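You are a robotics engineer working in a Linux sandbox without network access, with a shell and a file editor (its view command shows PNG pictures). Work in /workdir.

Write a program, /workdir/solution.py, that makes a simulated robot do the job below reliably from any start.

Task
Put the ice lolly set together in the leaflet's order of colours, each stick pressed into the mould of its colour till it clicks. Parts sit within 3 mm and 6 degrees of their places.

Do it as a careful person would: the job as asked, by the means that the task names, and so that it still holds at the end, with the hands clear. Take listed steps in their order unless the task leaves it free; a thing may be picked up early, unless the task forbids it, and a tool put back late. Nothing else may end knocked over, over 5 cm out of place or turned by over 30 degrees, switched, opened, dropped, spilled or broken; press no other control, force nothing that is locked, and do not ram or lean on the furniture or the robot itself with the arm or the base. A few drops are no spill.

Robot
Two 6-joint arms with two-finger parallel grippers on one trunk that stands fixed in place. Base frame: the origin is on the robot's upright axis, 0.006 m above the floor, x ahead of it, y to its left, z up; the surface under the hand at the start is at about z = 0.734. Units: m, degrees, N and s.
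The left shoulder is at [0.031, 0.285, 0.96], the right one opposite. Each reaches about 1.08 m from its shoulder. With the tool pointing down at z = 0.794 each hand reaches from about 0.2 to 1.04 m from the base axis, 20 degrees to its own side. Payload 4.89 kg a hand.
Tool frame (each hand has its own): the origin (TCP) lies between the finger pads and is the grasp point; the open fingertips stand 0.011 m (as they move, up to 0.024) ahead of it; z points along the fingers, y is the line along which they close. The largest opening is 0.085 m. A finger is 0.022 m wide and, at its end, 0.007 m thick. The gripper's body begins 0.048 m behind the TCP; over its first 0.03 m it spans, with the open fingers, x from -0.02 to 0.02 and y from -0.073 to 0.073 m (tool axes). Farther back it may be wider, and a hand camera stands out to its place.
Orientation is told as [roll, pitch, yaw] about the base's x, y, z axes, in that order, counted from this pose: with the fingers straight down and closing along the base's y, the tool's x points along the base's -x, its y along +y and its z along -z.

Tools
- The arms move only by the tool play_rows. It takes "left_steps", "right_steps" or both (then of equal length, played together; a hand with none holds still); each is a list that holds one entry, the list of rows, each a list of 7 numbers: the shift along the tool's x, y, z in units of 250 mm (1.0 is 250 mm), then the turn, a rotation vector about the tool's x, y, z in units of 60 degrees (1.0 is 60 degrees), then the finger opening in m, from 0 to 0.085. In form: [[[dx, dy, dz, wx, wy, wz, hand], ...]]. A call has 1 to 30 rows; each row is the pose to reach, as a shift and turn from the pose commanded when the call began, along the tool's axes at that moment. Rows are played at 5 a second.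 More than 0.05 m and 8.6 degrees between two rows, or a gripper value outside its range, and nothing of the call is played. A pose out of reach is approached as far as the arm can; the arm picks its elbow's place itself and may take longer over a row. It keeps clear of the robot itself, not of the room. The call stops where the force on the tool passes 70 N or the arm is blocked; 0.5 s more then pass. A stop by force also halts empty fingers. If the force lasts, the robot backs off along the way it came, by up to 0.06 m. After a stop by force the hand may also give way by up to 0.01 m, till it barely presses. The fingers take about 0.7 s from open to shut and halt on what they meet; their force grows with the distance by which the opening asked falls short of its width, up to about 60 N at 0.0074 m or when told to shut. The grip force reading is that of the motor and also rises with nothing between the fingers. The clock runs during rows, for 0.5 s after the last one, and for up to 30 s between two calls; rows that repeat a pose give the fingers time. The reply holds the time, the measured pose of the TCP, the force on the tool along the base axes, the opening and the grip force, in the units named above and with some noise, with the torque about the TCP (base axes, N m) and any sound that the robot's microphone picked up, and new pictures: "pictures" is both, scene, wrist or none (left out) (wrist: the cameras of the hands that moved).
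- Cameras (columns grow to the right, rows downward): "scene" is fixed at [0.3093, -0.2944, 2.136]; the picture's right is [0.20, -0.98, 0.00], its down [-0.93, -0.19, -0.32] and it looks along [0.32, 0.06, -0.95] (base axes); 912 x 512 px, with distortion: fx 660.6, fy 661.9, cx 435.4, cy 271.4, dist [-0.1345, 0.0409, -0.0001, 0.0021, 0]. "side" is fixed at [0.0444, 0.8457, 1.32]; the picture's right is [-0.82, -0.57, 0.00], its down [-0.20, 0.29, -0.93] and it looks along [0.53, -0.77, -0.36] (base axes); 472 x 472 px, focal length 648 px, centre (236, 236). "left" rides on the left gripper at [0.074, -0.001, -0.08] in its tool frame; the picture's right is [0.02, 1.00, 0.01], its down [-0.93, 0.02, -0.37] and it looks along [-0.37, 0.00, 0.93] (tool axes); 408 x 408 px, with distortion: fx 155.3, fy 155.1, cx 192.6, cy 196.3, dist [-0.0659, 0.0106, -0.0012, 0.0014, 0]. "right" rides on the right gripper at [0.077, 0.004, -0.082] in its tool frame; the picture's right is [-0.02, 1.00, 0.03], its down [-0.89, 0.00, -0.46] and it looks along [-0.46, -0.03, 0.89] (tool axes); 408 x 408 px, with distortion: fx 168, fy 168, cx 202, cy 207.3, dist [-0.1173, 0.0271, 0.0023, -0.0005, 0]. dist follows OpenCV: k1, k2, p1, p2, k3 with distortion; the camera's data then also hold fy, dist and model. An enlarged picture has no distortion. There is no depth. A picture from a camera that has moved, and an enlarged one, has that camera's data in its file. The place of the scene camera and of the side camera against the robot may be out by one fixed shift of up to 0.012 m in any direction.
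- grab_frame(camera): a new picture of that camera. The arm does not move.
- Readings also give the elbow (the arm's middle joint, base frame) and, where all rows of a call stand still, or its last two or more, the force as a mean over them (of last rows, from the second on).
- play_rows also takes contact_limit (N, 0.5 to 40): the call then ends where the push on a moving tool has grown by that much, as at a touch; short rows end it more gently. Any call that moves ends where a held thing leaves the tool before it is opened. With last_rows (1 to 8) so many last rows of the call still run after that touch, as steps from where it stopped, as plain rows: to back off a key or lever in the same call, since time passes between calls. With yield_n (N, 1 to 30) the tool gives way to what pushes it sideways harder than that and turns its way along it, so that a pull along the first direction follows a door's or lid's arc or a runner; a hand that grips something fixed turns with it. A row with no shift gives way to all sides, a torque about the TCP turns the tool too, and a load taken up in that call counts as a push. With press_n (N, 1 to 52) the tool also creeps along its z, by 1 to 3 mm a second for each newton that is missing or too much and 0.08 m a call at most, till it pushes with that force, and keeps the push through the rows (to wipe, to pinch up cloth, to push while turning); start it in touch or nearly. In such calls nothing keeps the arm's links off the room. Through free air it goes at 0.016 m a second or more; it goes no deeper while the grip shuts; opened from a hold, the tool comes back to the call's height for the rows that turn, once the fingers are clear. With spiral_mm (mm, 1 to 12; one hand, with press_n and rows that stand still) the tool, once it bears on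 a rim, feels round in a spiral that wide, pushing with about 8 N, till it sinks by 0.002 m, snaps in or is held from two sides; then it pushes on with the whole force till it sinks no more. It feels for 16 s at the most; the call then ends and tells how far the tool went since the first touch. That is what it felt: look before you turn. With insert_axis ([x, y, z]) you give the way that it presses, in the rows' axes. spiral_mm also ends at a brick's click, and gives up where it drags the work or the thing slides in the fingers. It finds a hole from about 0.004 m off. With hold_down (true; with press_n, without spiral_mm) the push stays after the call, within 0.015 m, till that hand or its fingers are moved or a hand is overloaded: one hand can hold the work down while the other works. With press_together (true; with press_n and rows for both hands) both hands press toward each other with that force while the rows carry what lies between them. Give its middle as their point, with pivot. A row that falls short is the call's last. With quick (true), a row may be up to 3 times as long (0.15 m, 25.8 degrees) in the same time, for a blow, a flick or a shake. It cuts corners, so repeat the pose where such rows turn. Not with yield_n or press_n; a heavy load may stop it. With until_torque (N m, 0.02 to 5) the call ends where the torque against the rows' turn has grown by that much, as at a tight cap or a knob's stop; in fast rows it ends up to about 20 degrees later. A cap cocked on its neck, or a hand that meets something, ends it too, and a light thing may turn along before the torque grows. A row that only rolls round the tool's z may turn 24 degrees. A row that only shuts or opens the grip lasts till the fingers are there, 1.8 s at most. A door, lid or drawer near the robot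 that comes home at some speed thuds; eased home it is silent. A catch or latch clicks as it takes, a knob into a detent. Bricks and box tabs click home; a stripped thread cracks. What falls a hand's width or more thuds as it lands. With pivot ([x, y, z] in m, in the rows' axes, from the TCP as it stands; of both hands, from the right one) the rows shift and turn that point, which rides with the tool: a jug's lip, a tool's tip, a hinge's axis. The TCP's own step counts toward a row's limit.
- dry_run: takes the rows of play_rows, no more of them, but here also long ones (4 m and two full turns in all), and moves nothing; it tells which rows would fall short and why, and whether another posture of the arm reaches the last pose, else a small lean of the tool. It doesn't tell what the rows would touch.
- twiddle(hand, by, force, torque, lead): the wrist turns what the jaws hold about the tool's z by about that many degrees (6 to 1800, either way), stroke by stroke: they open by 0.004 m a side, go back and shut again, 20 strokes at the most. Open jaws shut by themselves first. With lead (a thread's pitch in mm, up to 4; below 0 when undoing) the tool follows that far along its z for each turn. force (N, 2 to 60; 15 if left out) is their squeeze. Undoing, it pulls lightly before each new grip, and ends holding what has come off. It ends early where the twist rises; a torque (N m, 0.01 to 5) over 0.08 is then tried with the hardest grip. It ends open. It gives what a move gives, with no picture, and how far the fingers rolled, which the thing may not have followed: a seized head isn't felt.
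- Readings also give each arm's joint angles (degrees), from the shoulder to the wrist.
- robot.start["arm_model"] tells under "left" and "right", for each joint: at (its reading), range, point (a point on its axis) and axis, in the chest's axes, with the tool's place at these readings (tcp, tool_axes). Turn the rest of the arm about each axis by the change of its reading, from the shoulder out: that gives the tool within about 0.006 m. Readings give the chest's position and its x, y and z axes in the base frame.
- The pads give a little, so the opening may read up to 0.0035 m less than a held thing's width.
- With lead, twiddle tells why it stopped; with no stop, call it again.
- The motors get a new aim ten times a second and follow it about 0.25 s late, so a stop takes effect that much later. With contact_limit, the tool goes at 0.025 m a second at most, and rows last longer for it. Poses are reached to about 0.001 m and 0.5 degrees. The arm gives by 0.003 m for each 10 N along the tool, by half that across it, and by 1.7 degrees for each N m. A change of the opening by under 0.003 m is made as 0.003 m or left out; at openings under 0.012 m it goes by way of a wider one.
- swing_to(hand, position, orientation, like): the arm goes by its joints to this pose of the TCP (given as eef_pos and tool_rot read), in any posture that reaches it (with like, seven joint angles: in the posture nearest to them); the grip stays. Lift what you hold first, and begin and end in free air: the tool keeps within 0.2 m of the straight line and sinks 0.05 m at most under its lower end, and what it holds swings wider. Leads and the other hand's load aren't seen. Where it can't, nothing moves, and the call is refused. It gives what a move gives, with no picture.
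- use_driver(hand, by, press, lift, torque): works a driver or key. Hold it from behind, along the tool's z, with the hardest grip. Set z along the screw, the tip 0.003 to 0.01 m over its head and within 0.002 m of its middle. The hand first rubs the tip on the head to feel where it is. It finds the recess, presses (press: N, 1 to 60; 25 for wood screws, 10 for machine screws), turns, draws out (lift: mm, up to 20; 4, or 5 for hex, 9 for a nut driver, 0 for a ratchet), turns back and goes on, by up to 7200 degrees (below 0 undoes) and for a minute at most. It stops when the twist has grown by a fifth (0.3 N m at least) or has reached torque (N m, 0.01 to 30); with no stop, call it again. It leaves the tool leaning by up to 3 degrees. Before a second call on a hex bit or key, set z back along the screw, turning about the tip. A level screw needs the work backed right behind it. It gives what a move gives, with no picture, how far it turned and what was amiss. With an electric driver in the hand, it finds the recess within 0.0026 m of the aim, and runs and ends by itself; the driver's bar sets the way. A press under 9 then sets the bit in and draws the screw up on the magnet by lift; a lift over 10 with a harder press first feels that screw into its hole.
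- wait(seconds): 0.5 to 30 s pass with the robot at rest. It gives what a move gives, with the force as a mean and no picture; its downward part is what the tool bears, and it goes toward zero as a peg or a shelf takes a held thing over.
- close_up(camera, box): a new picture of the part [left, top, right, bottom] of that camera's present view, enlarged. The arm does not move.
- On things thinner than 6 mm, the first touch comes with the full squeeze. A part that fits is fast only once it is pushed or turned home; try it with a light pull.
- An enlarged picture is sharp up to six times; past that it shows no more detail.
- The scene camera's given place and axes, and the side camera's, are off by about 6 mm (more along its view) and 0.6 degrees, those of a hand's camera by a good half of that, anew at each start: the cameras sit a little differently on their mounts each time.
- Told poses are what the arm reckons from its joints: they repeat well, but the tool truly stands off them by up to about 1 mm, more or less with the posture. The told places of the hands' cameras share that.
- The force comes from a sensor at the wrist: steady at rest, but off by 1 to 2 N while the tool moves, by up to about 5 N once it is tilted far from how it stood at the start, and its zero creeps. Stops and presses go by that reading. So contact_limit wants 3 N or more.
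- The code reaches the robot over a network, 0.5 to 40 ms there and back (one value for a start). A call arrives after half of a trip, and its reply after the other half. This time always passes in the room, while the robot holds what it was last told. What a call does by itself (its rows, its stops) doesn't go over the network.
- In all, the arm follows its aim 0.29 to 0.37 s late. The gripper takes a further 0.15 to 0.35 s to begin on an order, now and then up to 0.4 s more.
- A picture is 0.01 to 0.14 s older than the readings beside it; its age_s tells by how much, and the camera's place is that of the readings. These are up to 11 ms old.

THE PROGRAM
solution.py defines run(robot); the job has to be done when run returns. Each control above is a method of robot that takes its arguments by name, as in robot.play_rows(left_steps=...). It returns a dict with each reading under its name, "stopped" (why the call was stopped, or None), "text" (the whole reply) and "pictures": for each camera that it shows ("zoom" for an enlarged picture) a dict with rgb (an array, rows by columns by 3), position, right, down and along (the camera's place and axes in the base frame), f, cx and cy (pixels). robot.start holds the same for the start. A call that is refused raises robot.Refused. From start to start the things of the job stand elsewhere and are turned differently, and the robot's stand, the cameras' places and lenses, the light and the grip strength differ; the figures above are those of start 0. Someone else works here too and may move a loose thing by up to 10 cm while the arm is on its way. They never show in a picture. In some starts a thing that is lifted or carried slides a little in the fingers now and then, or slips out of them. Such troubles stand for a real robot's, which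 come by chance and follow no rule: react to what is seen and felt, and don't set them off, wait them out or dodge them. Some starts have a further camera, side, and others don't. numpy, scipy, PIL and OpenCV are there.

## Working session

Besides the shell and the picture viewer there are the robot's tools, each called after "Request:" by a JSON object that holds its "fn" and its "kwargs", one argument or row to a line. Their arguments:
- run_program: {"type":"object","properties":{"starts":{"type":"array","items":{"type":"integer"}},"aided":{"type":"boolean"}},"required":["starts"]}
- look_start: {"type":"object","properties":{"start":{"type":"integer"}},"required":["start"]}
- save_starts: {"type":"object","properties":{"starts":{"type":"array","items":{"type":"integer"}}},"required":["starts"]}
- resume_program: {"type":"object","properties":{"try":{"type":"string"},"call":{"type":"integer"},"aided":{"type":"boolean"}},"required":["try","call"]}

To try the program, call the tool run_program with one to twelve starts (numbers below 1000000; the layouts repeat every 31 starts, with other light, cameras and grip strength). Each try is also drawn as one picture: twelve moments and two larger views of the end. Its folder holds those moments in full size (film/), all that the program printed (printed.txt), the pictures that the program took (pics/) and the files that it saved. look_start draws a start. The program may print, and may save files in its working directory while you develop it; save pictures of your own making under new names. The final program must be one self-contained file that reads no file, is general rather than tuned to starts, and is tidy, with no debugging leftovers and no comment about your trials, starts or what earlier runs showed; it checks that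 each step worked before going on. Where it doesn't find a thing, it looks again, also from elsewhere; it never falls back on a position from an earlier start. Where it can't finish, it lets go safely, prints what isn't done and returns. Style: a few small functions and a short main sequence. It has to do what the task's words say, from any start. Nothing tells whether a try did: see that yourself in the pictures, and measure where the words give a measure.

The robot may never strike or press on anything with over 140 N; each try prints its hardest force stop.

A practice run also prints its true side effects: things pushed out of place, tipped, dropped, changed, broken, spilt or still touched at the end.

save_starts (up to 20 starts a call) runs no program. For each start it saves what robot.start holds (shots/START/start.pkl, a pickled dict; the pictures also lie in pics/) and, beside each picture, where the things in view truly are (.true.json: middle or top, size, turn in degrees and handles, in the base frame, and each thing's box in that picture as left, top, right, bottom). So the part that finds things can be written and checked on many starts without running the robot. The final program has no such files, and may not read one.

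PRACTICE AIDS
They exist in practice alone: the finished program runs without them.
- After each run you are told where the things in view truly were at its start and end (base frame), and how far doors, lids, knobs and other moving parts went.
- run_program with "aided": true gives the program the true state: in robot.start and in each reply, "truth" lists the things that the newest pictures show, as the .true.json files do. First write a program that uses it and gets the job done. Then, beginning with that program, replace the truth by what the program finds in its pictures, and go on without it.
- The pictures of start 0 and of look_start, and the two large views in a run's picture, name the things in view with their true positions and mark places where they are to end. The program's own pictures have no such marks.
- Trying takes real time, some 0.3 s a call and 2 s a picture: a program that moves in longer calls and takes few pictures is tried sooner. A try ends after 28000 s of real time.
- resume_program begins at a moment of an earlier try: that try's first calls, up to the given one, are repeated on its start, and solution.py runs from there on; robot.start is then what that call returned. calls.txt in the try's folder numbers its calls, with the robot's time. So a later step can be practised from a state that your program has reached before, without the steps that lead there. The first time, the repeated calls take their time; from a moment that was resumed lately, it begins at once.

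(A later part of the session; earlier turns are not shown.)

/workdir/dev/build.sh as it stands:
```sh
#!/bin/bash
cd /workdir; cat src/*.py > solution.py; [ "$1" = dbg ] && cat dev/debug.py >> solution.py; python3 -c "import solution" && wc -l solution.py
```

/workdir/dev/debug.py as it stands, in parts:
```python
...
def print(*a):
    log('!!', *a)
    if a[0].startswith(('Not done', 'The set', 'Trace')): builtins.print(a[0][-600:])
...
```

```bash
cd /workdir && cat src/50_arm.py src/60_grasps.py
```

```text
# ---------------------------------------------------------------- arms

UPPER_ARM, FOREARM, WRIST_ASIDE, WRIST_AHEAD, HAND, LINK_RADIUS = 0.425, 0.392, 0.134, 0.1, 0.242, 0.05
SHOULDER = np.array([0.06, 0.42, 0.96])
JOINT_LIMITS = np.array([[-100, 100], [-60, 110], [6, 158], [-40, 250], [15, 165], [-172, 172]])
MIRRORS = {"left": np.eye(4), "right": np.diag([1.0, -1, 1, 1])}
HOME = pose((0.33, 0.45, 1.03)) @ DOWN
WIDE_OPEN = 0.085


def joints_for(side, places):
    """The joint angles for tool poses, elbow up; not a number where they are out of reach."""
    places = MIRRORS[side] @ places @ MIRRORS[side]
    x, z = places[..., :3, 0], places[..., :3, 2]
    wrist = places[..., :3, 3] - HAND * z - SHOULDER
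    with np.errstate(invalid="ignore"):
        pan = np.arctan2(wrist[..., 1], wrist[..., 0]) + np.arcsin(WRIST_ASIDE / norm(wrist[..., :2], axis=-1))
        out = np.stack([np.cos(pan), np.sin(pan), 0 * pan], -1)
        aside = np.cross((0, 0, 1), out)
        ahead = unit(np.cross(z, aside))
        far, high = dot(wrist - WRIST_AHEAD * ahead, out), (wrist - WRIST_AHEAD * ahead)[..., 2]
        elbow = np.arccos((far ** 2 + high ** 2 - UPPER_ARM ** 2 - FOREARM ** 2) / (2 * UPPER_ARM * FOREARM))
        lift = np.arctan2(far, high) - np.arctan2(FOREARM * np.sin(elbow), UPPER_ARM + FOREARM * np.cos(elbow))
        bend = lift + elbow + np.arctan2(ahead[..., 2], dot(ahead, out))
        roll = np.arctan2(dot(np.cross(ahead, x), z), -dot(ahead, x))
        return np.degrees(np.stack([-pan, lift, elbow, bend, np.arccos(-dot(z, aside)), roll], -1))


def chain(side, joints):
    """The poses of the elbow, of the wrist's three joints and of the tool, for joint angles."""
    pan, lift, elbow, bend, swing, roll = joints
    links = [pose(SHOULDER) @ turn("z", -pan) @ turn("y", lift) @ shift(z=UPPER_ARM),
             turn("y", elbow) @ shift(z=FOREARM), turn("y", -bend) @ shift(y=-WRIST_ASIDE), shift(WRIST_AHEAD),
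             turn("x", swing - 90) @ turn("z", roll) @ shift(z=-HAND) @ DOWN]
    return MIRRORS[side] @ list(itertools.accumulate(links, np.matmul)) @ MIRRORS[side]


def arm_room(side, place, obstacles):
    """The gap between the obstacles and the forearm and wrist, for a tool pose."""
    corners = chain(side, joints_for(side, place))[:4, :3, 3]
    points = np.linspace(corners[:-1], corners[1:], 12).reshape(-1, 3)
    return min(thing.gap(points, 0.1) for thing in obstacles) - LINK_RADIUS


def strain(side, places):
    """A cost that grows near the joints' limits and is infinite beyond them."""
    joints = joints_for(side, places)
    room = np.minimum(joints - JOINT_LIMITS[:, 0], JOINT_LIMITS[:, 1] - joints)
    cost = dot((1 - ramp(room, 0, np.array([20, 20, 25, 30, 30, 15]))) ** 2, (1, 1, 3, 2, 2, 2))
    return np.where((room > 0).all(-1), cost, np.inf)


def rows_between(start, goal, stride=0.045):
    twist = twist_of(inv(start) @ goal)
    return max(norm(twist[:3]) / stride, np.degrees(norm(twist[3:])) / 8)


def sweep(side, start, goal):
    """Tool poses along the straight way of the joints, each at most one row from the last."""
    ends = joints_for(side, np.array([start, goal]))
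    for count in itertools.count(int(rows_between(start, goal)) + 1):
        places = [chain(side, joints)[-1] for joints in np.linspace(*ends, count + 1)]
        if all(rows_between(a, b) <= 1 for a, b in zip(places, places[1:])):
            return places[1:]


def circles(radius):
    """Level steps that go out to a radius, twice round and back to the middle."""
    return [apply(turn("z", 30 * k), np.array([radius * min(k / 4.8, (24 - k) / 4.8, 1), 0, 0])) for k in range(1, 25)]


class Arm:
    """One arm with its camera and what it holds."""

    def __init__(self, robot, side):
        self.robot, self.side, self.home = robot, side, MIRRORS[side] @ HOME @ MIRRORS[side]
        self.opening, self.part, self.grasp = WIDE_OPEN, None, None
        self.update(robot.start)
        self.camera = Camera(robot, side, self)

    def update(self, reply):
        roll, pitch, yaw = reply[f"{self.side}_tool_rot"]
        self.place = pose(reply[f"{self.side}_eef_pos"]) @ turn("z", yaw) @ turn("y", pitch) @ turn("x", roll) @ DOWN
        self.width = reply[f"{self.side}_grip_width"]
        if self.part:
            self.part.place = self.place @ inv(self.grasp.hold)

    def play(self, places, **options):
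        """Move through tool poses; a held part that is gone afterwards is trouble."""
        twists = [twist_of(inv(self.place) @ place) for place in places]
        rows = [np.r_[twist[:3] / 0.25, np.degrees(twist[3:]) / 60, self.opening].tolist() for twist in twists]
        try:
            reply = self.robot.play_rows(**{f"{self.side}_steps": [rows]}, **options)
        except self.robot.Refused as refusal:
            raise Trouble(f"a move was refused: {refusal}") from refusal
        self.update(reply)
        if self.part and "snap" in str(reply.get("heard")):
            self.part.clicked = True
        if self.part and self.width < self.opening + 1.5 * MM:
            part, self.part = self.part, None
            raise Trouble(f"the {part} slipped out of the fingers")
        return reply

    def trace(self, places):
        """Move through any number of poses in free air, and come to rest."""
        places = places + places[-1:]
        for first in range(0, len(places), 21):
            chunk = places[first:first + 21]
            reply = self.play(chunk)
            if rows_between(self.place, chunk[-1]) > 0.5:
                raise Trouble(f"the {self.side} arm stopped short: {reply['stopped']}")

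    def line(self, goal, stride=0.03):
        """Tool poses along a straight line."""
        count, twist = int(rows_between(self.place, goal, stride)) + 1, twist_of(inv(self.place) @ goal)
        return [self.place @ twisted(twist * (k + 1) / count) for k in range(count)]

    def slide(self, goal, stride=0.03):
        self.trace(self.line(goal, stride))

    def feel(self, goal, limit):
        """Go slowly toward a pose; True if something was touched on the way."""
        return bool(self.play(self.line(goal, max(4 * MM, distance(goal, self.place) / 25)),
                              contact_limit=limit)["stopped"])

    def push_down(self, force, steps=np.zeros((7, 3))):
        """Bear down with a force, on the spot or through level steps. Gives how far the hand sank."""
        height = self.place[2, 3]
        self.play([pose(step) @ self.place for step in steps], press_n=force, insert_axis=(-self.place[2, :3]).tolist())
        return height - self.place[2, 3]

    def spread(self, opening):
        if opening != self.opening:
            self.opening = opening
            self.play([self.place])

    def close_on(self, part, grasp):
        doubt = (8 if grasp.skew else 2) * MM
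        self.spread(max(0, grasp.width - doubt - 6 * MM))
        if self.width < 1.5 * MM or abs(self.width - grasp.width) > doubt:
            width = self.width
            self.let_go()
            raise Trouble(f"the fingers shut to {width / MM:.1f} mm, not on the {part}")
        self.part, self.grasp = part, grasp._replace(width=self.width)

    def let_go(self, room=5 * MM):
        """Open a little and back away along the fingers."""
        self.part = None
        self.spread(min(WIDE_OPEN, max(self.width + 2 * room, 0.014)))
        self.slide(self.place @ shift(z=-0.05), 0.02)

    def raised(self, place, height):
        """A pose like the given one but at a height, drawn in toward the shoulder as far as needed."""
        inward = unit((MIRRORS[self.side][:3, :3] @ SHOULDER - place[:3, 3]) * (1, 1, 0))
        for pull in np.arange(0, 0.3, 0.01):
            higher = pose(pull * inward + (0, 0, max(0, height - place[2, 3]))) @ place
            if joints_for(self.side, higher)[2] > 20:
                return higher
        return place

    def travel(self, goal, obstacles):
        """Go to a pose by the most direct way that keeps the hand and its load off the obstacles."""
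        def room(place):
            load = [self.part.at(place @ inv(self.grasp.hold))] if self.part else []
            gaps = [clearance(thing, obstacles, 0.025) for thing in [gripper(place, opening)] + load]
            return min(*gaps, arm_room(self.side, place, obstacles) + 0.01)

        if rows_between(self.place, goal) < 0.06:
            return
        opening, obstacles = max(self.opening, self.width), [thing for thing in obstacles if thing is not self.part]
        ends = [(self.place, room(self.place)), (goal, max(room(goal), 0.012))]
        heights = min(self.place[2, 3], goal[2, 3]) + np.array([0.03, 0.06, 0.1, 0.15, 0.24])
        routes = [[]] + [[self.raised(end, height) for end, _ in ends] for height in heights]
        routes += [[route[0], self.home, route[1]] for route in routes[-2:]]
        best = (-np.inf, [])
        for route in routes:
            stops = [self.place, *route, goal]
            if np.isfinite(joints_for(self.side, np.array(stops))).all():
                places = [place for a, b in zip(stops, stops[1:]) if rows_between(a, b) > 0.01
                          for place in sweep(self.side, a, b)]
                spare = min(room(place) - min(0.024, *(gap - 2 * MM + 0.2 * distance(place, end)
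                                                       for end, gap in ends)) for place in places)
                best = best_of([best, (spare, places)])
                if spare >= 0:
                    break
        if best[0] < -0.012:
            raise Trouble(f"the {self.side} arm finds no clear way")
        self.trace(best[1])


# ---------------------------------------------------------------- choosing grasps

Grasp = namedtuple("Grasp", "top skew width cost hold")

# Where parts may be gripped: whether by the top end, the point (x, z), the turn of the closing line
# from the part's y, the width there, how far the fingertips may go past the point, and a cost.
SITES = {
    "rack": [(True, (x, 4), 0, RACK_WIDTH, (9, 5, 3, 1.5, 0), abs(x) / 25) for x in (0, -15, 15, -30, 30)]
            + [(True, (0, 4), 90, 17, (9, 6, 3, 1.5, 0), 1)],
    "mould": [(True, (0, 73), 0, 47, (7, 3), 0), (True, (0, 73), 90, 27, (7, 3), 0.1),
              (False, (0, 32), 0, 40, (7, 4), 0), (False, (0, 32), 90, 20, (9, 4), 0),
              (False, (0, 44), 0, 40, (7, 4), 0.5), (False, (0, 44), 90, 20, (9, 4), 0.5)],
    "stick": [(True, (0, 76), 90, 11.5, (13, 8, 4), 0), (True, (0, 76), 0, 21, (13, 8, 4), 1),
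              (True, (0, 70), 0, 20.5, (4, 2, 0), 3), (False, (0, 24), 90, 3.6, (9, 5), 0.2),
              (False, (0, 24), 0, 10, (9, 5), 0), (False, (0, 30), 0, 10, (9, 5, 3), 0.3),
              (False, (0, 14), 0, 10, (9, 5, 3), 0.5), (False, (0, 3), 0, 10, (9, 4), 2),
              (False, (0, 48), 0, 47, (8, 4, -2), 1.5), (False, (0, 48), 90, 27, (8, 0, -8), 1.5)],
}
SKEWS = (0, 12, -12, 24, -24, 36, -36)
HAND_OVER_COST = 2.5
CLOTH_HEIGHT = 0.05


@lru_cache(None)
def grasps(kind, size):
    """All ways to hold a part; hold is the tool's pose in the part's frame.

    A skewed grasp takes a part over its corners, which helps at the end of the arm's reach.
    """
    result = []
    for top, (x, z), across, width, depths, cost in SITES[kind]:
        width *= size * MM
        for flip, lean, depth in itertools.product((0, 180), range(-180, 180, 10), depths):
            if abs(lean) <= 130 if top else abs(lean) >= 60:
                extra = (depths[0] - depth) / 10 + (0 if top else max(0, 90 - abs(lean)) / 20)
                for skew in SKEWS if kind != "rack" and 50 <= abs(lean) <= 130 else [0]:
                    hold = (shift(x * size * MM, 0, z * size * MM) @ turn("z", across + flip + skew) @ turn("y", lean)
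                            @ DOWN @ shift(z=depth * MM - fingertip(width)))
                    result.append(Grasp(top, skew, width, cost + extra + 3 * bool(skew) + abs(skew) / 10, hold))
    return result


def cheapest(options, surcharge):
    """The least cost and its item among (cost, item) options; surcharges are reckoned only as needed."""
    best = (np.inf, None)
    for cost, item in sorted(options, key=lambda option: option[0]):
        if cost >= best[0]:
            break
        best = min(best, (cost + surcharge(item), item), key=lambda option: option[0])
    return best


def finger_room(place, width, obstacles):
    """A cost for how tight it is round a hand at a pose, and how far each finger should stand off."""
    options = []
    for room in (6 * MM, 3 * MM, 1.5 * MM):
        closing = fingertip(width) - fingertip(width + 2 * room)
        gap = clearance(gripper(place @ shift(z=max(closing, 0)), width + 2 * room), obstacles, 4 * MM)
        if gap > 0:
            gap = min(clearance(gripper(place @ shift(z=-back), width + 2 * room), obstacles, gap)
                      for back in (0.015, 0.035))
        options.append((4 * (1 - min(gap, room) / (4 * MM)) ** 2 if gap > 0.3 * MM else np.inf, -room))
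        if not -5 * MM < gap < room / 2:
            break
    return min(options)[0], -min(options)[1]


def slant(places):
    """The angle of the tool against straight down."""
    return np.degrees(np.arccos(np.clip(-places[..., 2, 2], -1, 1)))


def seatings(bench, side, part, choices):
    """For each grasp and each way round, the cost of seating a part with it, obstacles aside."""
    options, choices = [], [grasp for grasp in choices if grasp.top and not grasp.skew]
    for seat in (bench.seat(part), bench.seat(part) @ turn("z", 180)) if choices else ():
        places = seat @ np.array([grasp.hold for grasp in choices])
        costs = (strain(side, places) + strain(side, shift(z=HOVER[part.kind]) @ places)) / 2
        costs += np.where(slant(places) < 52, (slant(places) / 25) ** 2, np.inf)
        options += [(cost + grasp.cost, (grasp, seat)) for cost, grasp in zip(costs, choices)]
    return [option for option in options if option[0] < np.inf]


def seating_room(bench, part, grasp, seat):
    return finger_room(seat @ grasp.hold, grasp.width, bench.obstacles(bench.things[str(part)]))[0]


def best_seating(bench, side, part, choices):
    return cheapest(seatings(bench, side, part, choices), lambda item: seating_room(bench, part, *item))


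def plan_lookout(bench, arm):
    """The pose from which a hand sees the seat of what it holds: above it, and with the wide rack beside it."""
    part, options = arm.part, []
    for cost, (grasp, seat) in seatings(bench, arm.side, part, [arm.grasp]):
        for aside in (-0.11, 0.11) if part.kind == "rack" else [0]:
            place = seat @ shift(0, aside, HOVER[part.kind] + abs(aside) / 3) @ grasp.hold
            sight = 100 * distance(place @ arm.camera.mount, seat) + 5 * distance(place, arm.home) if aside else 0
            options.append((cost + sight + strain(arm.side, place), (place, seat)))
    _, choice = cheapest(options, lambda item: seating_room(bench, part, arm.grasp, item[1]))
    if not choice:
        raise Trouble(f"the {part} can't be seated as it is held")
    return choice[0]


def best_pick(bench, arms, part, shunned=()):
    """The arm and grasp that take a part up and, directly or by hand-overs, lead to its seat at least cost."""
    choices, others = grasps(part.kind, bench.size), bench.obstacles(bench.things[str(part)])
    places = part.place @ np.array([grasp.hold for grasp in choices])
    onward = {arm: best_seating(bench, arm.side, part, choices)[0] for arm in arms}
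    options = []
    for arm, other in itertools.permutations(arms):
        costs = sum(strain(arm.side, p) for p in (places, places @ shift(z=-0.07), shift(z=0.07) @ places)) / 3
        costs += np.where(slant(places) < 65, (slant(places) / 35) ** 2, np.inf)
        costs += abs(joints_for(arm.side, places) - joints_for(arm.side, arm.place)).max(1) / 300
        for cost, grasp in zip(costs, choices):
            if cost < np.inf:
                cost += sum(2 for failed in shunned if rows_between(failed.hold, grasp.hold, 5 * MM) < 2)
                options += [(cost + extra, (arm, grasp, seat))
                            for extra, (_, seat) in seatings(bench, arm.side, part, [grasp])]
                if part.kind != "rack":
                    extra = 2 * HAND_OVER_COST + onward[arm] if grasp.top else HAND_OVER_COST + onward[other]
                    options.append((cost + grasp.cost + extra, (arm, grasp, None)))

    def surcharge(item):
        arm, grasp, seat = item
        cost = finger_room(part.place @ grasp.hold, grasp.width, [part, *others])[0]
        if cost < np.inf:
            eye = (part.place @ grasp.hold @ shift(z=-0.07) @ arm.camera.mount)[:3, 3]
            cost += 2 * np.any([thing.hides(part.points[::20], eye) for thing in others], 0).mean()
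            room = arm_room(arm.side, part.place @ grasp.hold, others)
            cost += 200 * max(0, 0.015 - room) if room > 0 else np.inf
            cost += 0 if seat is None else seating_room(bench, part, grasp, seat)
        return cost

    return cheapest(options, surcharge)


def plan_pick(bench, arms, part, shunned):
    _, choice = best_pick(bench, arms, part, shunned)
    if not choice:
        raise Trouble(f"no hand can grip the {part} where it lies")
    return choice[:2]


def scraping(things, steps, obstacles):
    """By how many millimetres things close in on nearby obstacles when they are shifted by steps."""
    gaps = [[min(clearance(thing.at(pose(step) @ thing.place), [other], 6 * MM) for thing in things)
             for other in obstacles] for step in [np.zeros(3), *steps]]
    return (gaps[0] - np.min(gaps, 0)).sum() / MM


def all_round(reach, rise=0):
    return [apply(turn("z", heading), np.array([reach, 0, rise])) for heading in range(0, 360, 30)]


def plan_lift(bench, arm):
    """The shift that takes a gripped part out from under what overhangs it, before it is lifted."""
    def surcharge(aside):
        steps = [aside / 3, aside * 2 / 3] + [aside + (0, 0, z) for z in np.arange(0, 0.11, 0.008)]
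        return scraping([arm.part, gripper(arm.place, arm.width)], steps, obstacles)

    obstacles, options = bench.obstacles(arm.part), [(0, np.zeros(3))]
    if clearance(arm.part, obstacles, MM) > -5 * MM and arm.part.kind != "rack":
        options += [(1 + 50 * reach, aside) for reach in (0.01, 0.02, 0.035, 0.05) for aside in all_round(reach, 2 * MM)]
    return cheapest(options, surcharge)[1]


def plan_drag(bench, arms, part):
    """The arm, the pose in which its shut fingers rest on a part, and the shift that draws it into the open."""
    def touching(place):
        while clearance(gripper(place, 0), [part], MM) < 0:
            place = shift(z=2 * MM) @ place
        return place

    def hindrance(step):
        return best_pick(bench, arms, part.at(pose(step) @ part.place))[0]

    def tightness(item):
        places = [pose(along) @ touching(item[1]) for along in [(0, 0, 0.03), *np.linspace(0, step, 5)]]
        gap = min(min(clearance(gripper(place, 0), obstacles, 0.01), arm_room(item[0].side, place, obstacles))
                  for place in places)
        return 300 * (0.01 - gap) if gap > 0 else np.inf

    obstacles, options = bench.obstacles(part), []
    _, step = cheapest([(scraping([part], np.linspace(0, step, 9), obstacles) + 20 * step[0], step)
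                        for reach in (0.04, 0.07, 0.1) for step in all_round(reach)], hindrance)
    for arm, z in itertools.product(arms, range(8, 90, 18)) if step is not None else ():
        places = pose(part.outward((0, 0, z * MM))) @ attitudes(60, 30) @ shift(z=-fingertip(0))
        costs = strain(arm.side, places) + strain(arm.side, shift(z=0.06) @ places) + (slant(places) / 35) ** 2
        costs += abs(places[:, 2, 1]) * 4 + abs(z - 26) / 40
        options += [(cost, (arm, place)) for cost, place in zip(costs, places)]
    _, choice = cheapest(options, tightness)
    if not choice:
        raise Trouble(f"no finger can get at the {part}")
    return choice[0], touching(choice[1]), step


def plan_hand_over(bench, giver, taker):
    """The taker's grasp, and the pose in which the giver holds the part out to it."""
    part, held = giver.part, giver.grasp
    choices = [grasp for grasp in grasps(part.kind, bench.size)
               if grasp.top != held.top and not grasp.skew and grasp.hold[:3, 2] @ held.hold[:3, 2] < 0.3]
    if held.top:
        options = [(grasp.cost + abs(grasp.hold[:3, 2] @ held.hold[:3, 2] + 0.3), (grasp, None)) for grasp in choices]
    else:
        options = seatings(bench, taker.side, part, choices)
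    options = [(cost + extra, (*item, spot)) for extra, spot in meeting_spots(bench, part) for cost, item in options]
    obstacles, best = [gripper(held.hold, held.width + 0.01), part.at(np.eye(4))], {}

    def surcharge(item):
        grasp, seat, spot = item
        cost = finger_room(grasp.hold, grasp.width, obstacles)[0]
        if cost < np.inf:
            best[id(item)] = meeting(bench, spot, giver, taker, grasp, seat)
            cost += best[id(item)][0] + (0 if seat is None else seating_room(bench, part, grasp, seat))
        return cost

    _, choice = cheapest(options, surcharge)
    if not choice:
        raise Trouble(f"the {part} can't be passed to the other hand")
    return choice[0], best[id(choice)][1]


@lru_cache(None)
def attitudes(most_lean, spacing):
    """Tool orientations that lean from straight down to all sides, at all rolls."""
    return np.array([turn("z", heading) @ turn("y", lean) @ turn("z", roll) @ DOWN
                     for lean in range(10, most_lean + 1, 10)
                     for heading, roll in itertools.product(range(0, 360, spacing), repeat=2)])


def meeting_spots(bench, part):
    """Low, free points between the arms with their costs: a near one, and one well away from the table's edge."""
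    def crowding(spot):
        return 100 * (0.09 - min(thing.gap(spot[None], 0.09) for thing in bench.besides(part)))

    ys, heights = np.arange(-0.18, 0.19, 0.06), np.arange(0.12, 0.3, 0.02)
    return [cheapest([(max(15 * (0.8 - x), 3 * (x - 0.8)) + abs(y) + 10 * z, np.array([x, y, bench.level + z]))
                      for x, y, z in itertools.product(xs, ys, heights)], crowding)
            for xs in (np.arange(0.54, 0.67, 0.03), np.arange(0.76, 0.95, 0.02))]


def meeting(bench, spot, giver, taker, grasp, seat):
    """The easiest pose for a part between two hands, each on its own side, with its cost."""
    giving = pose(spot) @ attitudes(90, 15)
    taking = giving @ inv(giver.grasp.hold) @ grasp.hold
    apart = (taking - giving)[:, 1, 2] * MIRRORS[giver.side][1, 1] * HAND
    wrists = np.minimum(*((places @ shift(z=-HAND))[:, 2, 3] for places in (giving, taking)))
    usable = (apart > 0.24) & (wrists > bench.level + 0.18)
    giving, taking = giving[usable], taking[usable]
    back = shift(z=-0.07)
    costs = strain(giver.side, giving) + strain(taker.side, taking) + strain(taker.side, taking @ back)
    costs += strain(giver.side, giving @ shift(z=-0.05)) + 5 * np.maximum(0, 0.32 - apart[usable])
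    costs += (slant(giving) / 120) ** 2 + (slant(taking) / 120) ** 2
    onward = [] if seat is None else [(taker, taking, seat @ grasp.hold)]
    for arm, places, other_end in [(giver, giving, giver.place), (taker, taking, taker.place)] + onward:
        costs += abs(joints_for(arm.side, places) - joints_for(arm.side, other_end)).max(1) / 500

    def crowding(k):
        gap = min(arm_room(giver.side, giving[k], obstacles), arm_room(taker.side, taking[k], obstacles), 0.03)
        for thing in (gripper(giving[k], giver.width), giver.part.at(giving[k] @ inv(giver.grasp.hold)),
                      gripper(taking[k], grasp.width), gripper(taking[k] @ back, WIDE_OPEN)):
            if gap < 0.017 or (gap := clearance(thing, obstacles, gap)) < 0.017:
                return np.inf
        return 30 * (0.03 - gap)

    obstacles = bench.besides(giver.part) + [Thing("table", shift(z=bench.level + CLOTH_HEIGHT))]
    cost, k = cheapest([(costs[k], k) for k in np.argsort(costs)[:60] if costs[k] < np.inf], crowding)
    return cost, None if k is None else giving[k] @ inv(giver.grasp.hold)
```

```bash
cd /workdir && cat src/70_job.py
```

```text
# ---------------------------------------------------------------- the job

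class Job:
    def __init__(self, robot):
        self.arms = [Arm(robot, side) for side in MIRRORS]
        self.scene, self.bench = Camera(robot, "scene"), Bench(level=0.74)
        self.shunned = []

    def other(self, arm):
        return self.arms[arm is self.arms[0]]

    def obstacles(self, arm):
        return self.bench.obstacles() + [gripper(self.other(arm).place, self.other(arm).width)]

    def move(self, arm, goal):
        arm.travel(goal, self.obstacles(arm))

    def park(self, *arms):
        for arm in arms:
            self.move(arm, arm.home)

    # ------------------------------------------------------------ looking

    def aim(self, arm, point, away, roll=0):
        """Bring an open hand's camera to look down at a point from a distance."""
        self.park(self.other(arm))
        toward = point - MIRRORS[arm.side][:3, :3] @ SHOULDER
        heading, sight = np.degrees(np.arctan2(toward[1], toward[0])), (arm.camera.mount @ shift(z=away))[:3, 3]
        for lean in range(0, 60, 5):
            place = pose(point) @ turn("z", heading) @ turn("y", -lean) @ turn("z", roll) @ DOWN @ pose(-sight)
            if strain(arm.side, place) < 0.5 and clearance(gripper(place, WIDE_OPEN), self.obstacles(arm), 0.02) > 0.015:
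                arm.opening = WIDE_OPEN
                return self.move(arm, place)
        raise Trouble(f"the {arm.side} camera can't be brought to look there")

    def overviews(self):
        """Whole pictures of the table: from the scene camera, then from the hands."""
        yield self.scene.overview()
        for arm, (x, y) in itertools.product(self.arms, [(0.85, 0.15), (0.6, 0.15), (0.8, 0.55)]):
            self.aim(arm, np.array([x, y * MIRRORS[arm.side][1, 1], self.bench.level]), 0.45)
            yield arm.camera.overview()

    def find_fixtures(self):
        """Find the large things that are not known. Gives their matches."""
        bench, matches = self.bench, []
        for overview in self.overviews():
            for kind in [kind for kind in FIXTURES if kind not in bench.things]:
                if found := bench.find_fixture(overview, kind):
                    thing, view = found
                    bench.things[kind], bench.size = thing, bench.size or thing.size
                    matches += settle(view, thing, bench.besides(thing), 0.004, 0.01)[2]
                    if "board" in kind:
                        balance(view, thing)
            if all(kind in bench.things for kind in FIXTURES):
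                return matches
        raise Trouble(f"the {bench.missing()[0]} is not to be seen")

    def sight_pads(self, arm):
        """The score and matches of a hand's own finger pads, whose place is known, in its camera."""
        view = arm.camera.look(apply(arm.place, np.array([0, 0, -0.008])), 0.07)
        view.fingers = []
        known = Thing("pads", arm.place, shape=Shape(pads(arm.width / MM), spacing=1.0))
        score, matches = best_of(fit([trial], view, [movable([trial], 5, 0.5, view.place)], [], (1.5, 1, 1, 0.7, 0.7))
                                 for trial in scan(view, known, 0.013))
        return score, [found._replace(thing=known) for found in matches or ()]

    def calibrate(self):
        """Find the large things in all cameras, and so the cameras' errors, the table and the set's size."""
        bench = self.bench = Bench(self.bench.level)
        self.park(*self.arms)
        matches, freedoms = self.find_fixtures(), [mounting(self.scene, 15, 1)]
        for arm, own in zip(self.arms, (["mould board", "rack"], ["stick board"])):
            sightings = []
            for kinds, roll in ((own, 0), (["stand"], -45), (["stand"], 45)):
                middle = bench.things[kinds[0]].middle
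                self.aim(arm, middle, 0.33, roll)
                view = arm.camera.look(middle, 0.21)
                for thing in map(bench.things.get, kinds):
                    _, seen, _ = settle(view, thing, bench.besides(thing), 0.05, 0.05)
                    matches += fit([seen], view, [movable([seen], 10, 2), resizable([seen], 0.03)], [])[1]
                    if "board" in thing.kind:
                        balance(view, seen)
                freedoms.append(standpoint(view, 0.6, 0.1))
                sightings.append(self.sight_pads(arm))
            matches += best_of(sightings)[1]
            freedoms.append(mounting(arm.camera, 4, 0.5))
        matches = [m._replace(thing=bench.things.get(m.thing.kind, m.thing)) for m in matches]
        leaflet, kit = bench.things["leaflet"], bench.besides(bench.things["leaflet"])
        for thing in kit:
            thing.size = bench.size
        freedoms += [movable([thing], (40, 40, 0), (0, 0, 5)) for thing in bench.besides()]
        freedoms += [movable([bench.things["rack"]], (0, 0, 4), 2), movable(bench.besides(), (0, 0, 20), 0),
                     resizable(kit, 0.03), resizable([leaflet], 0.03), movable([leaflet], 0, 3)]
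        adjust(freedoms, (60, 40, 20, 10, 5, 3, 2, 1.5, 1, 1), lambda reach: matches)
        sound = {(found.view.camera, found.thing.kind) for found in matches
                 if agreement([found], 1.5 * MM) > (0.25 if "board" in found.thing.kind else 0.42)}
        if any((found.view.camera, found.thing.kind) not in sound for found in matches):
            raise Trouble("the cameras disagree about where things stand")
        bench.level, bench.size, bench.size_doubt = bench.things["stand"].place[2, 3], kit[0].size, 0

    def read_leaflet(self):
        """Read the order of the colours, with the scene camera or else with a hand's."""
        bench, arm = self.bench, self.arms[1]
        bench.order = read_order(self.scene, bench.things["leaflet"])
        if not bench.order:
            self.aim(arm, bench.things["leaflet"].outward((0.15, 0.06, 0)), 0.35)
            bench.order = read_order(arm.camera, bench.things["leaflet"])
            self.park(arm)
        if not bench.order:
            raise Trouble("the leaflet can't be read")
        for camera in [self.scene] + [arm.camera for arm in self.arms]:
            camera.hues = bench.order

    def survey(self, needed="stand"):
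        """With the hands out of the way, check on all things and search for those that are gone."""
        bench = self.bench
        self.park(*self.arms)
        for thing in bench.besides(*bench.built):
            if not bench.follow(self.scene, thing):
                if thing.kind == "stand":
                    self.find_assembly(self.overviews())
                else:
                    del bench.things[str(thing)]
        self.find_fixtures()
        self.park(*self.arms)
        if not bench.order:
            self.read_leaflet()
        for overview in self.overviews() if bench.missing() else ():
            bench.find_parts(overview)
            if needed in bench.things:
                break
        if needed not in bench.things:
            raise Trouble(f"the {needed} is not to be seen")

    def find_again(self, name):
        """Search for a part anew, unless it is in its seat, and see from close by how it lies."""
        bench = self.bench
        if name in bench.things and not bench.entered(bench.things[name]):
            del bench.things[name]
        self.survey(name)
        self.look_closely(bench.things[name])
        if not best_pick(bench, self.arms, bench.things[name])[1]:
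            self.drag(bench.things[name])

    def look_closely(self, part):
        arm = self.arms[int(part.middle[1] < 0)]
        self.aim(arm, part.middle, 0.25)
        self.bench.follow(arm.camera, part)

    def find_assembly(self, overviews):
        """Find the stand, with what is built on it, after it was moved."""
        bench, before, lead = self.bench, self.bench.things["stand"].place, self.bench.assembly()[:2][-1]
        for overview in overviews:
            for guess in varied(search(overview, [spun(lead, yaw) for yaw in range(-60, 61, 3)], 0.2, 3 * MM), 4):
                bench.move_stand(guess.place @ inv(lead.place) @ before)
                if bench.follow(overview.camera, bench.things["stand"]):
                    return
                bench.move_stand(before)
        raise Trouble("the stand is not to be seen")

    def look_at_held(self, arm):
        """See how the held part sits between the fingers, unless they hide it."""
        part = arm.part
        view = arm.camera.look(part.middle, part.shape.radius + 0.01)
        score, seen = fit_held(view, arm, self.bench.besides(part))
        if score > 0.4:
            part.place, arm.grasp = seen.place, arm.grasp._replace(hold=inv(seen.place) @ arm.place)

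    # ------------------------------------------------------------ handling

    def approach(self, arm, place):
        """Bring the open hand to where it sees what it is to grip at a pose."""
        for back in (0.07, 0.09, 0.11, 0.14, 0.18):
            if clearance(gripper(place @ shift(z=-back), WIDE_OPEN), self.obstacles(arm), 0.016) > 0.015:
                break
        if clearance(gripper(arm.place, WIDE_OPEN), self.obstacles(arm), 0.01) < 5 * MM:
            arm.slide(arm.place @ shift(z=-0.05))
        arm.opening = WIDE_OPEN
        self.move(arm, place @ shift(z=-back))
        if arm.width < WIDE_OPEN - 5 * MM:
            arm.play([arm.place] * 3)

    def grip(self, arm, part, grasp):
        place = part.place @ grasp.hold
        arm.opening = grasp.width + 2 * finger_room(place, grasp.width, self.obstacles(arm))[1]
        arm.trace(arm.line(place @ shift(z=-distance(place, arm.place))))
        if arm.width > arm.opening + 4 * MM:
            arm.play([arm.place] * 2)
        arm.slide(place @ shift(z=-0.035))
        if arm.feel(place, 6) and distance(place, arm.place) > 2.5 * MM:
            arm.slide(arm.place @ shift(z=-0.06))
            raise Trouble(f"the fingers met something on the way to the {part}")
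        arm.close_on(part, grasp)

    def pick(self, part):
        """Take a part up from where it lies. Gives the arm that holds it."""
        arm, grasp = plan_pick(self.bench, self.arms, part, self.shunned)
        for _ in range(3):
            self.park(self.other(arm))
            self.approach(arm, part.place @ grasp.hold)
            planned = arm, part.place @ grasp.hold
            if not self.bench.follow(arm.camera, part):
                self.shunned.append(grasp)
                raise Trouble(f"the {part} is not where it was")
            arm, grasp = plan_pick(self.bench, self.arms, part, self.shunned)
            if arm is planned[0] and rows_between(planned[1], part.place @ grasp.hold, 0.01) < 2:
                self.shunned.append(grasp)
                self.grip(arm, part, grasp)
                self.shunned.pop()
                return arm
        raise Trouble(f"the {part} looks different from each side")

    def drag(self, part):
        """Draw a part over the table with the fingertips, to where it can be gripped."""
        arm, place, step = plan_drag(self.bench, self.arms, part)
        self.park(self.other(arm))
        arm.opening = 0
        self.move(arm, shift(z=0.02) @ place)
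        arm.feel(shift(z=-0.03) @ place, 4)
        arm.push_down(4)
        arm.feel(pose(step) @ arm.place, 8)
        arm.slide(shift(z=0.05) @ arm.place)
        part.place = pose(step) @ part.place
        self.look_closely(part)

    def lift(self, arm):
        aside = plan_lift(self.bench, arm)
        if aside.any():
            arm.slide(pose(aside) @ arm.place, 0.008)
        arm.slide(shift(z=0.07) @ arm.place, 0.012)

    def hand_over(self, giver):
        """Pass the held part to the other hand, which takes its other end. Gives that arm."""
        taker, part = self.other(giver), giver.part
        for _ in range(3):
            grasp, place = plan_hand_over(self.bench, giver, taker)
            self.move(giver, place @ giver.grasp.hold)
            self.look_at_held(giver)
            if rows_between(place, part.place, 0.01) < 0.7:
                break
        self.approach(taker, part.place @ grasp.hold)
        view, fingers = taker.camera.look(part.middle, 0.07), [gripper(giver.place, giver.width)]
        score, seen = best_of(refine(guess, view, fingers) for guess in (part, fit_held(view, giver, fingers)[1]))
        if score < 0.5:
            raise Trouble(f"the {part} is not seen in the other hand")
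        part.place = seen.place
        self.grip(taker, part, grasp)
        giver.let_go()
        self.park(giver)
        return taker

    def can_seat(self, arm):
        """Whether the held part is better seated as it is held than after further hand-overs."""
        cost = best_seating(self.bench, arm.side, arm.part, [arm.grasp])[0]
        best = best_seating(self.bench, arm.side, arm.part, grasps(arm.part.kind, self.bench.size))[0]
        return cost < best + 2.5 * HAND_OVER_COST or arm.part.kind == "rack"

    def sight_seat(self, arm):
        """Look at the held part and at its seat; False if the stand is not there."""
        bench, part = self.bench, arm.part
        self.look_at_held(arm)
        view = arm.camera.look(part.at(bench.seat(part)).middle, 0.2 if part.kind == "rack" else 0.12)
        if not bench.follow_stand(view):
            return False
        if part.kind == "stick":
            mould = bench.things[f"{part.colour} mould"]
            fit([mould], view, [movable([mould], (0.5, 0.5, 0), (0, 0, 1))], bench.besides(mould), (2, 1.5, 1))
        return True

    def over_seat(self, arm, height):
        return shift(z=height) @ self.bench.seat(arm.part) @ arm.grasp.hold

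    def lower(self, arm):
        """Lower the held part, circling lightly where it lands on an edge; True if it found its way in."""
        bench, part = self.bench, arm.part
        arm.feel(self.over_seat(arm, -4 * MM), 5)
        for radius in (2.5 * MM, 4.5 * MM):
            if not bench.entered(part):
                arm.push_down(4, circles(radius))
        if part.kind == "stick" and not part.clicked and bench.offset(part)[2] < 0.012:
            arm.push_down(4, circles(3.5 * MM))
        return bench.entered(part)

    def insert(self, arm):
        """Bring the held part over its seat and lower it in. A stand that was moved is searched for."""
        just_found = False
        for _ in range(5):
            self.move(arm, plan_lookout(self.bench, arm))
            if self.sight_seat(arm) or just_found:
                self.move(arm, self.over_seat(arm, HOVER[arm.part.kind] - 5 * MM))
                if self.lower(arm):
                    return
                arm.slide(self.over_seat(arm, HOVER[arm.part.kind]), 0.015)
                just_found = False
            else:
                self.move(arm, pose((0.58, arm.home[1, 3], self.bench.level + 0.2)) @ DOWN)
                self.find_assembly([self.scene.overview()])
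                just_found = True
        raise Trouble(f"the {arm.part} does not go in")

    def straighten(self, arm):
        """Draw a part that sits askew in its seat back a little, and lower it straight."""
        arm.slide(self.over_seat(arm, 0.012), 0.004)
        self.sight_seat(arm)
        arm.slide(self.over_seat(arm, 0.012), 0.004)
        self.lower(arm)

    def press(self, arm):
        """Press the held part home, harder whenever it stalls. A stick is home when it clicks."""
        def home():
            return part.clicked if part.kind == "stick" else self.bench.offset(part)[2] < 2 * MM

        part = arm.part
        if not home():
            for force in PUSHES[part.kind]:
                sinking = True
                while sinking and not home():
                    sinking = arm.push_down(force) > 3 * MM
            arm.push_down(6)

    def put_aside(self, part):
        arm = self.pick(part)
        self.lift(arm)
        self.set_down(arm)

    def put_in(self, name):
        """Take a part to its seat and make sure that it sits there."""
        if name not in self.bench.things:
            self.survey(name)
        bench, part = self.bench, self.bench.things[name]
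        for other in bench.in_the_way(part):
            self.put_aside(other)
        arm = self.pick(part)
        if bench.entered(part):
            self.straighten(arm)
        else:
            self.lift(arm)
            for _ in range(4):
                if not self.can_seat(arm):
                    arm = self.hand_over(arm)
            self.insert(arm)
        self.press(arm)
        arm.let_go(finger_room(arm.place, arm.width, bench.obstacles(part))[1] / (1 + (part.kind == "rack")))
        part.place = bench.seat(part)
        bench.built.append(part)
        if not (part.clicked if part.kind == "stick" else self.seen_seated(arm.camera, part)):
            bench.built.remove(part)
            raise Trouble(f"the {part} is not home")

    def seen_seated(self, camera, part):
        bench = self.bench
        view = camera.look(part.middle, 0.2 if part.kind == "rack" else 0.1)
        if not bench.follow_stand(view):
            return False
        seat = part.place = bench.seat(part)
        score, _ = fit([part], view, [movable([part], 2, 2)], bench.besides(part))
        if score < 0.45 or norm(bench.offset(part)) > 2.5 * MM:
            return False
        twist = twist_of(inv(seat) @ part.place)
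        part.place = seat @ twisted(np.r_[bench.offset(part)[:2], 0, 0, 0, twist[5]])
        return True

    def set_down(self, arm):
        """Put what a hand holds on a free spot of the table."""
        bench, part = self.bench, arm.part
        spots = np.array([(x, y * MIRRORS[arm.side][1, 1], bench.level + 0.01)
                          for x in (0.6, 0.55, 0.5) for y in np.arange(0.05, 0.45, 0.05)])
        enough = part.shape.radius + 0.06
        spot = max(spots, key=lambda spot: min(thing.gap(spot[None], enough) for thing in bench.besides(part)))
        place = pose(spot) @ DOWN
        place = shift(z=bench.level - part.at(place @ inv(arm.grasp.hold)).points[:, 2].min()) @ place
        self.park(self.other(arm))
        self.move(arm, shift(z=0.04) @ place)
        arm.feel(shift(z=-0.01) @ place, 4)
        arm.let_go(0.012)

    # ------------------------------------------------------------ the steps

    def attempt(self, step, tries, recover=None):
        """Try a step with free hands, with a recovery before each further try; True once it has worked."""
        for attempt in range(tries):
            try:
                for arm in self.arms:
                    if arm.part:
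                        self.set_down(arm)
                if attempt and recover:
                    recover()
                step()
                return True
            except Trouble as trouble:
                print(f"Trouble: {trouble}.")
        return False

    def install(self, name):
        self.shunned = []
        if not self.attempt(lambda: self.put_in(name), 6, lambda: self.find_again(name)):
            self.attempt(self.survey, 2)

    def undone(self):
        """The parts that are not put in, and the sticks that a last look does not show in their places."""
        bench = self.bench
        if bench.built:
            bench.follow(self.scene, bench.things["stand"])
        done = [str(part) for part in bench.built if part.kind != "stick" or bench.shows_in_place(self.scene, part)]
        return [name for name in bench.steps() if name not in done]


def run(robot):
    job = Job(robot)
    if job.attempt(job.calibrate, 4) and job.attempt(job.survey, 3):
        for name in 2 * job.bench.steps():
            if job.bench.due(name):
                job.install(name)
    job.attempt(lambda: job.park(*job.arms), 3)
    undone = job.undone()
    print(f"Not done: {', '.join(undone)}." if undone else "The set is put together.")
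```

```bash
cd /workdir && cp -r src dev/src_034 && dev/build.sh && awk 'length>120 {print FILENAME": "FNR": "length}' src/*.py; python3 -m pyflakes solution.py; python3 -m pycodestyle --max-line-length=120 solution.py | head; python3 - <<'E'
import ast,re
src=open('solution.py').read()
t=ast.parse(src)
names=set()
for n in ast.walk(t):
    if isinstance(n,(ast.FunctionDef,ast.ClassDef)): names.add(n.name)
for n in t.body:
    if isinstance(n,ast.Assign):
        for x in ast.walk(n):
            if isinstance(x,ast.Name) and isinstance(x.ctx,ast.Store): names.add(x.id)
for k in sorted(names):
    if len(re.findall(r'\b'+k+r'\b',src))<2: print('unused',k)
for n in ast.walk(t):
    if isinstance(n,ast.FunctionDef) and not ast.get_docstring(n) and n.end_lineno-n.lineno>4 and n.col_offset<=4: print('nodoc',n.name,n.end_lineno-n.lineno)
for n in ast.walk(t):
    if isinstance(n,ast.FunctionDef) and n.end_lineno-n.lineno>24: print('long',n.name,n.end_lineno-n.lineno)
E
for f in src/*.py; do echo $f; head -c 60 $f | od -c | head -2; tail -c 12 $f | od -c | head -1; done; cat dev/debug.py
```

```text
1810 solution.py
src/40_bench.py: 271: 124
src/40_bench.py: 279: 124
src/60_grasps.py: 165: 121
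src/70_job.py: 31: 121
unused __str__
unused run
nodoc run 8
nodoc __init__ 23
nodoc __init__ 5
nodoc trial 6
nodoc update 5
nodoc close_on 7
nodoc surcharge 9
nodoc surcharge 6
nodoc crowding 6
nodoc grip 10
nodoc seen_seated 11
long search 38
long best_pick 30
long plan_drag 27
long meeting 26
long travel 27
long calibrate 32
src/10_geometry.py
0000000   "   "   "   P   u   t       t   h   e       i   c   e       l
0000020   o   l   l   y       s   e   t       t   o   g   e   t   h   e
0000000   "   y   "   ,       1   8   0   )  \n  \n  \n
src/20_shapes.py
0000000   #       -   -   -   -   -   -   -   -   -   -   -   -   -   -
0000020   -   -   -   -   -   -   -   -   -   -   -   -   -   -   -   -
0000000   r   n       e   n   o   u   g   h  \n  \n  \n
src/30_vision.py
0000000   #       -   -   -   -   -   -   -   -   -   -   -   -   -   -
0000020   -   -   -   -   -   -   -   -   -   -   -   -   -   -   -   -
0000000   e   s   u   l   t   [   0   ]   )  \n  \n  \n
src/40_bench.py
0000000   #       -   -   -   -   -   -   -   -   -   -   -   -   -   -
0000020   -   -   -   -   -   -   -   -   -   -   -   -   -   -   -   -
0000000   (   )   )       +       0   .   3  \n  \n  \n
src/50_arm.py
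0000000   #       -   -   -   -   -   -   -   -   -   -   -   -   -   -
0000020   -   -   -   -   -   -   -   -   -   -   -   -   -   -   -   -
0000000   (   b   e   s   t   [   1   ]   )  \n  \n  \n
src/60_grasps.py
0000000   #       -   -   -   -   -   -   -   -   -   -   -   -   -   -
0000020   -   -   -   -   -   -   -   -   -   -   -   -   -   -   -   -
0000000   g   r   a   s   p   .   h   o   l   d   )  \n
src/70_job.py
0000000   #       -   -   -   -   -   -   -   -   -   -   -   -   -   -
0000020   -   -   -   -   -   -   -   -   -   -   -   -   -   -   -   -
0000000   t   o   g   e   t   h   e   r   .   "   )  \n


# ================= debugging hooks (dev only)
import re, os, pickle, time, traceback
np.set_printoptions(precision=1, suppress=True, linewidth=200)
DBG = dict(n=0, t=0, truth=[], calls=0, last=None)
import builtins
def log(*a):
    with open('log.txt', 'a') as f: builtins.print(f"[{DBG['t']:.0f} #{DBG['calls']}]", *a, file=f)
def print(*a):
    log('!!', *a)
    if a[0].startswith(('Not done', 'The set', 'Trace')): builtins.print(a[0][-600:])
def shot(view, things, others, text):
    k = 1.5 if view.raw.shape[1] < 500 else 1
    im = cv2.resize(np.uint8(view.raw * 255), None, fx=k, fy=k, interpolation=cv2.INTER_CUBIC)
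    for t in things:
        sh = view.visible(t, [o for o in [*things, *others] if o is not t])
        for p in (view.project(t.outward(t.shape.points[sh])) + .5) * k - .5:
            cv2.circle(im, (int(p[0] * 16), int(p[1] * 16)), 10, (255, 0, 255) if t.colour not in ('purple', 'red') else (0, 255, 255), -1, cv2.LINE_AA, 4)
    if k == 1: im = im[:, 150:-150].copy()
    DBG['n'] += 1; text = f"{DBG['n']} {view.camera.name} {text}"
    cv2.putText(im, text, (3, 16), 0, 0.55, (0, 0, 0), 3); cv2.putText(im, text, (3, 16), 0, 0.55, (255, 255, 255), 1)
    cv2.imwrite(f"d{DBG['n']:03d}.jpg", im[..., ::-1]); return f"d{DBG['n']}"
def terr(t):
    c = [x for x in DBG['truth'] if x['name'].endswith(t.kind)]
    if not c: return ''
    x = min(c, key=lambda x: norm(x['centre'] - t.middle))
    return f"err {(t.middle - x['centre']) * 1000} tilt {np.degrees(np.arccos(min(1, t.place[2, 2]))):.0f}/{x['tilt']}"
class Spy:
    def __init__(s, r): s.r = r; s.start = r.start; s.Refused = r.Refused
    def __getattr__(s, n):
        def f(**k):
            o = getattr(s.r, n)(**k); DBG['calls'] += 1; DBG['t'] = o.get('time', DBG['t']); DBG['last'] = o
            if o.get('truth'): DBG['truth'] = o['truth']
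            if n == 'play_rows':
                side = 'left' if 'left_steps' in k else 'right'; F = np.array(o[side + '_wrist_force'])
                if o['stopped'] or o.get('heard') or norm(F) > 9 or 'press_n' in k:
                    log('  .', side, {a: b for a, b in k.items() if a in ('press_n', 'contact_limit')}, np.array(o[side + '_eef_pos']) * 1000, 'F', F, 'g', o[side + '_grip_width'], re.sub(r"stopped in row (\d+).*?: (the )?", r"r\1 ", o["stopped"] or "")[:26], o.get('heard') or '')
            return o
        return f
def wrap(owner, name, after=None, before=None):
    g = globals() if owner is None else None
    f = g[name] if g else getattr(owner, name)
    def w(*a, **k):
        s = before(*a) if before else None
        r = f(*a, **k)
        if after: after(r, s, *a)
        return r
    if g: g[name] = w
    else: setattr(owner, name, w)
def desc(g): return f"{'top' if g.top else 'low'} w{g.width * 1000:.0f} skew {g.skew} lean {slant(g.hold):.0f} cost {g.cost:.1f}"
wrap(Camera, 'close_up', lambda r, s, *a: DBG.update(view=r, best=0))
wrap(None, 'fit', lambda r, s, *a: DBG.update(best=max(DBG['best'], r[0]), fit=r[0]))
wrap(None, 'adjust', lambda r, s, f, reaches, m: reaches[0] > 50 and log('cal', [(x.view.camera.name[0], x.thing.kind[:7], round(float(agreement([x], .0015)), 2)) for x in m(0)]))
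wrap(Bench, 'find_fixture', lambda r, s, b, ov, kind: log('fixture', kind, bool(r), round(DBG['best'], 2), r and shot(DBG['view'], [r[0]], [], kind)))
wrap(Bench, 'name_parts', lambda r, s, b, found, cols: found and log('found', [(str(p), round(float(sc), 2), round(float(g[p.colour]), 1)) for sc, p, g in found]))
wrap(Bench, 'follow', lambda r, s, b, cam, t: (cam.arm or not r) and log('follow', cam.name, t, bool(r), round(DBG['best'], 2), 'moved', (t.middle - s) * 1000, terr(t), shot(DBG['view'], [t], b.besides(t), f'follow {t}')), lambda b, cam, t: t.middle)
wrap(Bench, 'follow_stand', lambda r, s, b, v: log(' stand', bool(r), round(DBG['best'], 2), 'moved', (b.things['stand'].middle - s) * 1000, shot(v, b.assembly(), b.besides(*b.assembly()), 'stand')), lambda b, v: b.things['stand'].middle)
wrap(None, 'plan_pick', lambda r, s, b, arms, p, sh: log('plan', p, r[0].side, desc(r[1]), 'slant %.0f' % slant(p.place @ r[1].hold), 'room', np.array(finger_room(p.place @ r[1].hold, r[1].width, b.obstacles())) * (1, 1000), '%.1fs' % (time.process_time() - s)), lambda *a: time.process_time())
wrap(None, 'plan_hand_over', lambda r, s, b, g, t: log('hand over', desc(r[0]), 'slants %.0f %.0f' % (slant(r[1] @ g.grasp.hold), slant(r[1] @ r[0].hold)), '%.1fs' % (time.process_time() - s)), lambda *a: time.process_time())
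wrap(Job, 'look_at_held', lambda r, s, j, arm: log(' held', round(DBG['best'], 2), 'slid', twist_of(inv(arm.grasp.hold) @ s) * ([1000] * 3 + [57.3] * 3), terr(arm.part), shot(DBG['view'], [arm.part], j.bench.besides(arm.part), 'held')), lambda j, arm: arm.grasp.hold)
wrap(Job, 'grip', lambda r, s, j, arm, p, g: log(' gripped %.1f/%.1f' % (arm.width * 1000, g.width * 1000)), lambda j, arm, p, g: j.other(arm).part and log(' taker sees', round(DBG['best'], 2), twist_of(inv(p.place) @ j.other(arm).place @ inv(j.other(arm).grasp.hold)) * ([1000] * 3 + [57.3] * 3), terr(p), shot(DBG['view'], [p], [gripper(j.other(arm).place, j.other(arm).width)], 'taker')))
wrap(Arm, 'feel', lambda r, s, arm, *a: arm.part and log(' feel', r, JOB[0].bench.offset(arm.part) * 1000))
wrap(Job, 'press', lambda r, s, j, arm, *a: log(' press', arm.part.clicked, j.bench.offset(arm.part) * 1000))
wrap(Bench, 'offset', lambda r, s, *a: DBG.update(off=r))
wrap(Job, 'seen_seated', lambda r, s, j, cam, p: log('SEATED' if r else 'NOT SEATED', p, round(DBG['fit'], 2), DBG['off'] * 1000, terr(p), shot(DBG['view'], [p], j.bench.besides(p), 'seated')))
JOB = []
wrap(Job, '__init__', lambda r, s, j, *a: JOB.append(j))
def dump(j, name): pickle.dump(dict(level=j.bench.level, size=j.bench.size, order=j.bench.order, built=[str(t) for t in j.bench.built], things={k: (t.kind, t.place, t.size, t.colour) for k, t in j.bench.things.items()}, cams={c.name: (c.error, c.gains, c.mount) for c in [j.scene] + [a.camera for a in j.arms]}), open(name, 'wb'))
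wrap(Job, 'survey', lambda r, s, j, *a: (log('surveyed, missing', j.bench.missing(), 'level %.4f size %.4f' % (j.bench.level, j.bench.size)), dump(j, f"bench{DBG['calls']:04d}.pkl")))
plain_run = run
def run(robot):
    try: plain_run(Spy(robot))
    except Exception: print(traceback.format_exc())
    log('cpu', time.process_time())
wrap(None, 'plan_lift', lambda r, s, *a: r.any() and log(' lift aside', r * 1000))
wrap(Job, 'set_down', lambda r, s, *a: log(' set down'))
def e3(t):
    c = [x['centre'] for x in DBG['truth'] if x['name'].endswith(t.kind)]
    return min([(t.middle - x) * 1000 for x in c], key=norm) if c else np.zeros(3)
wrap(Job, 'sight_seat', lambda r, s, j, arm: r and arm.part.kind == 'stick' and log(' align', (e3(arm.part) - e3(j.bench.things[arm.part.colour + ' mould'])) @ j.bench.seat(arm.part)[:3, :3]))
wrap(None, 'colour_gaps', lambda r, s, *a: DBG.update(gaps=r))
wrap(Bench, 'shows_in_place', lambda r, s, b, cam, p: log('end', p, bool(r), round(DBG['fit'], 2), DBG['off'] * 1000, 'gap %.2f min %.2f' % (DBG['gaps'][p.colour], min(DBG['gaps'].values()))))
wrap(None, 'plan_drag', lambda r, s, b, arms, p: log('DRAG', p, r[0].side, 'slant %.0f' % slant(r[1]), p.inward(r[1][:3, 3]) * 1000, r[2] * 1000))
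wrap(None, 'agreement', lambda r, s, *a: DBG.update(agree=r))
wrap(None, 'lacks_handle', lambda r, s, v, p, o: r and DBG['fit'] > 0.55 and log(' no handle', v.camera.name, round(DBG['fit'], 2), round(DBG['agree'], 2), terr(p)))
python3.13: No module named pyflakes
python3.13: No module named pycodestyle
```

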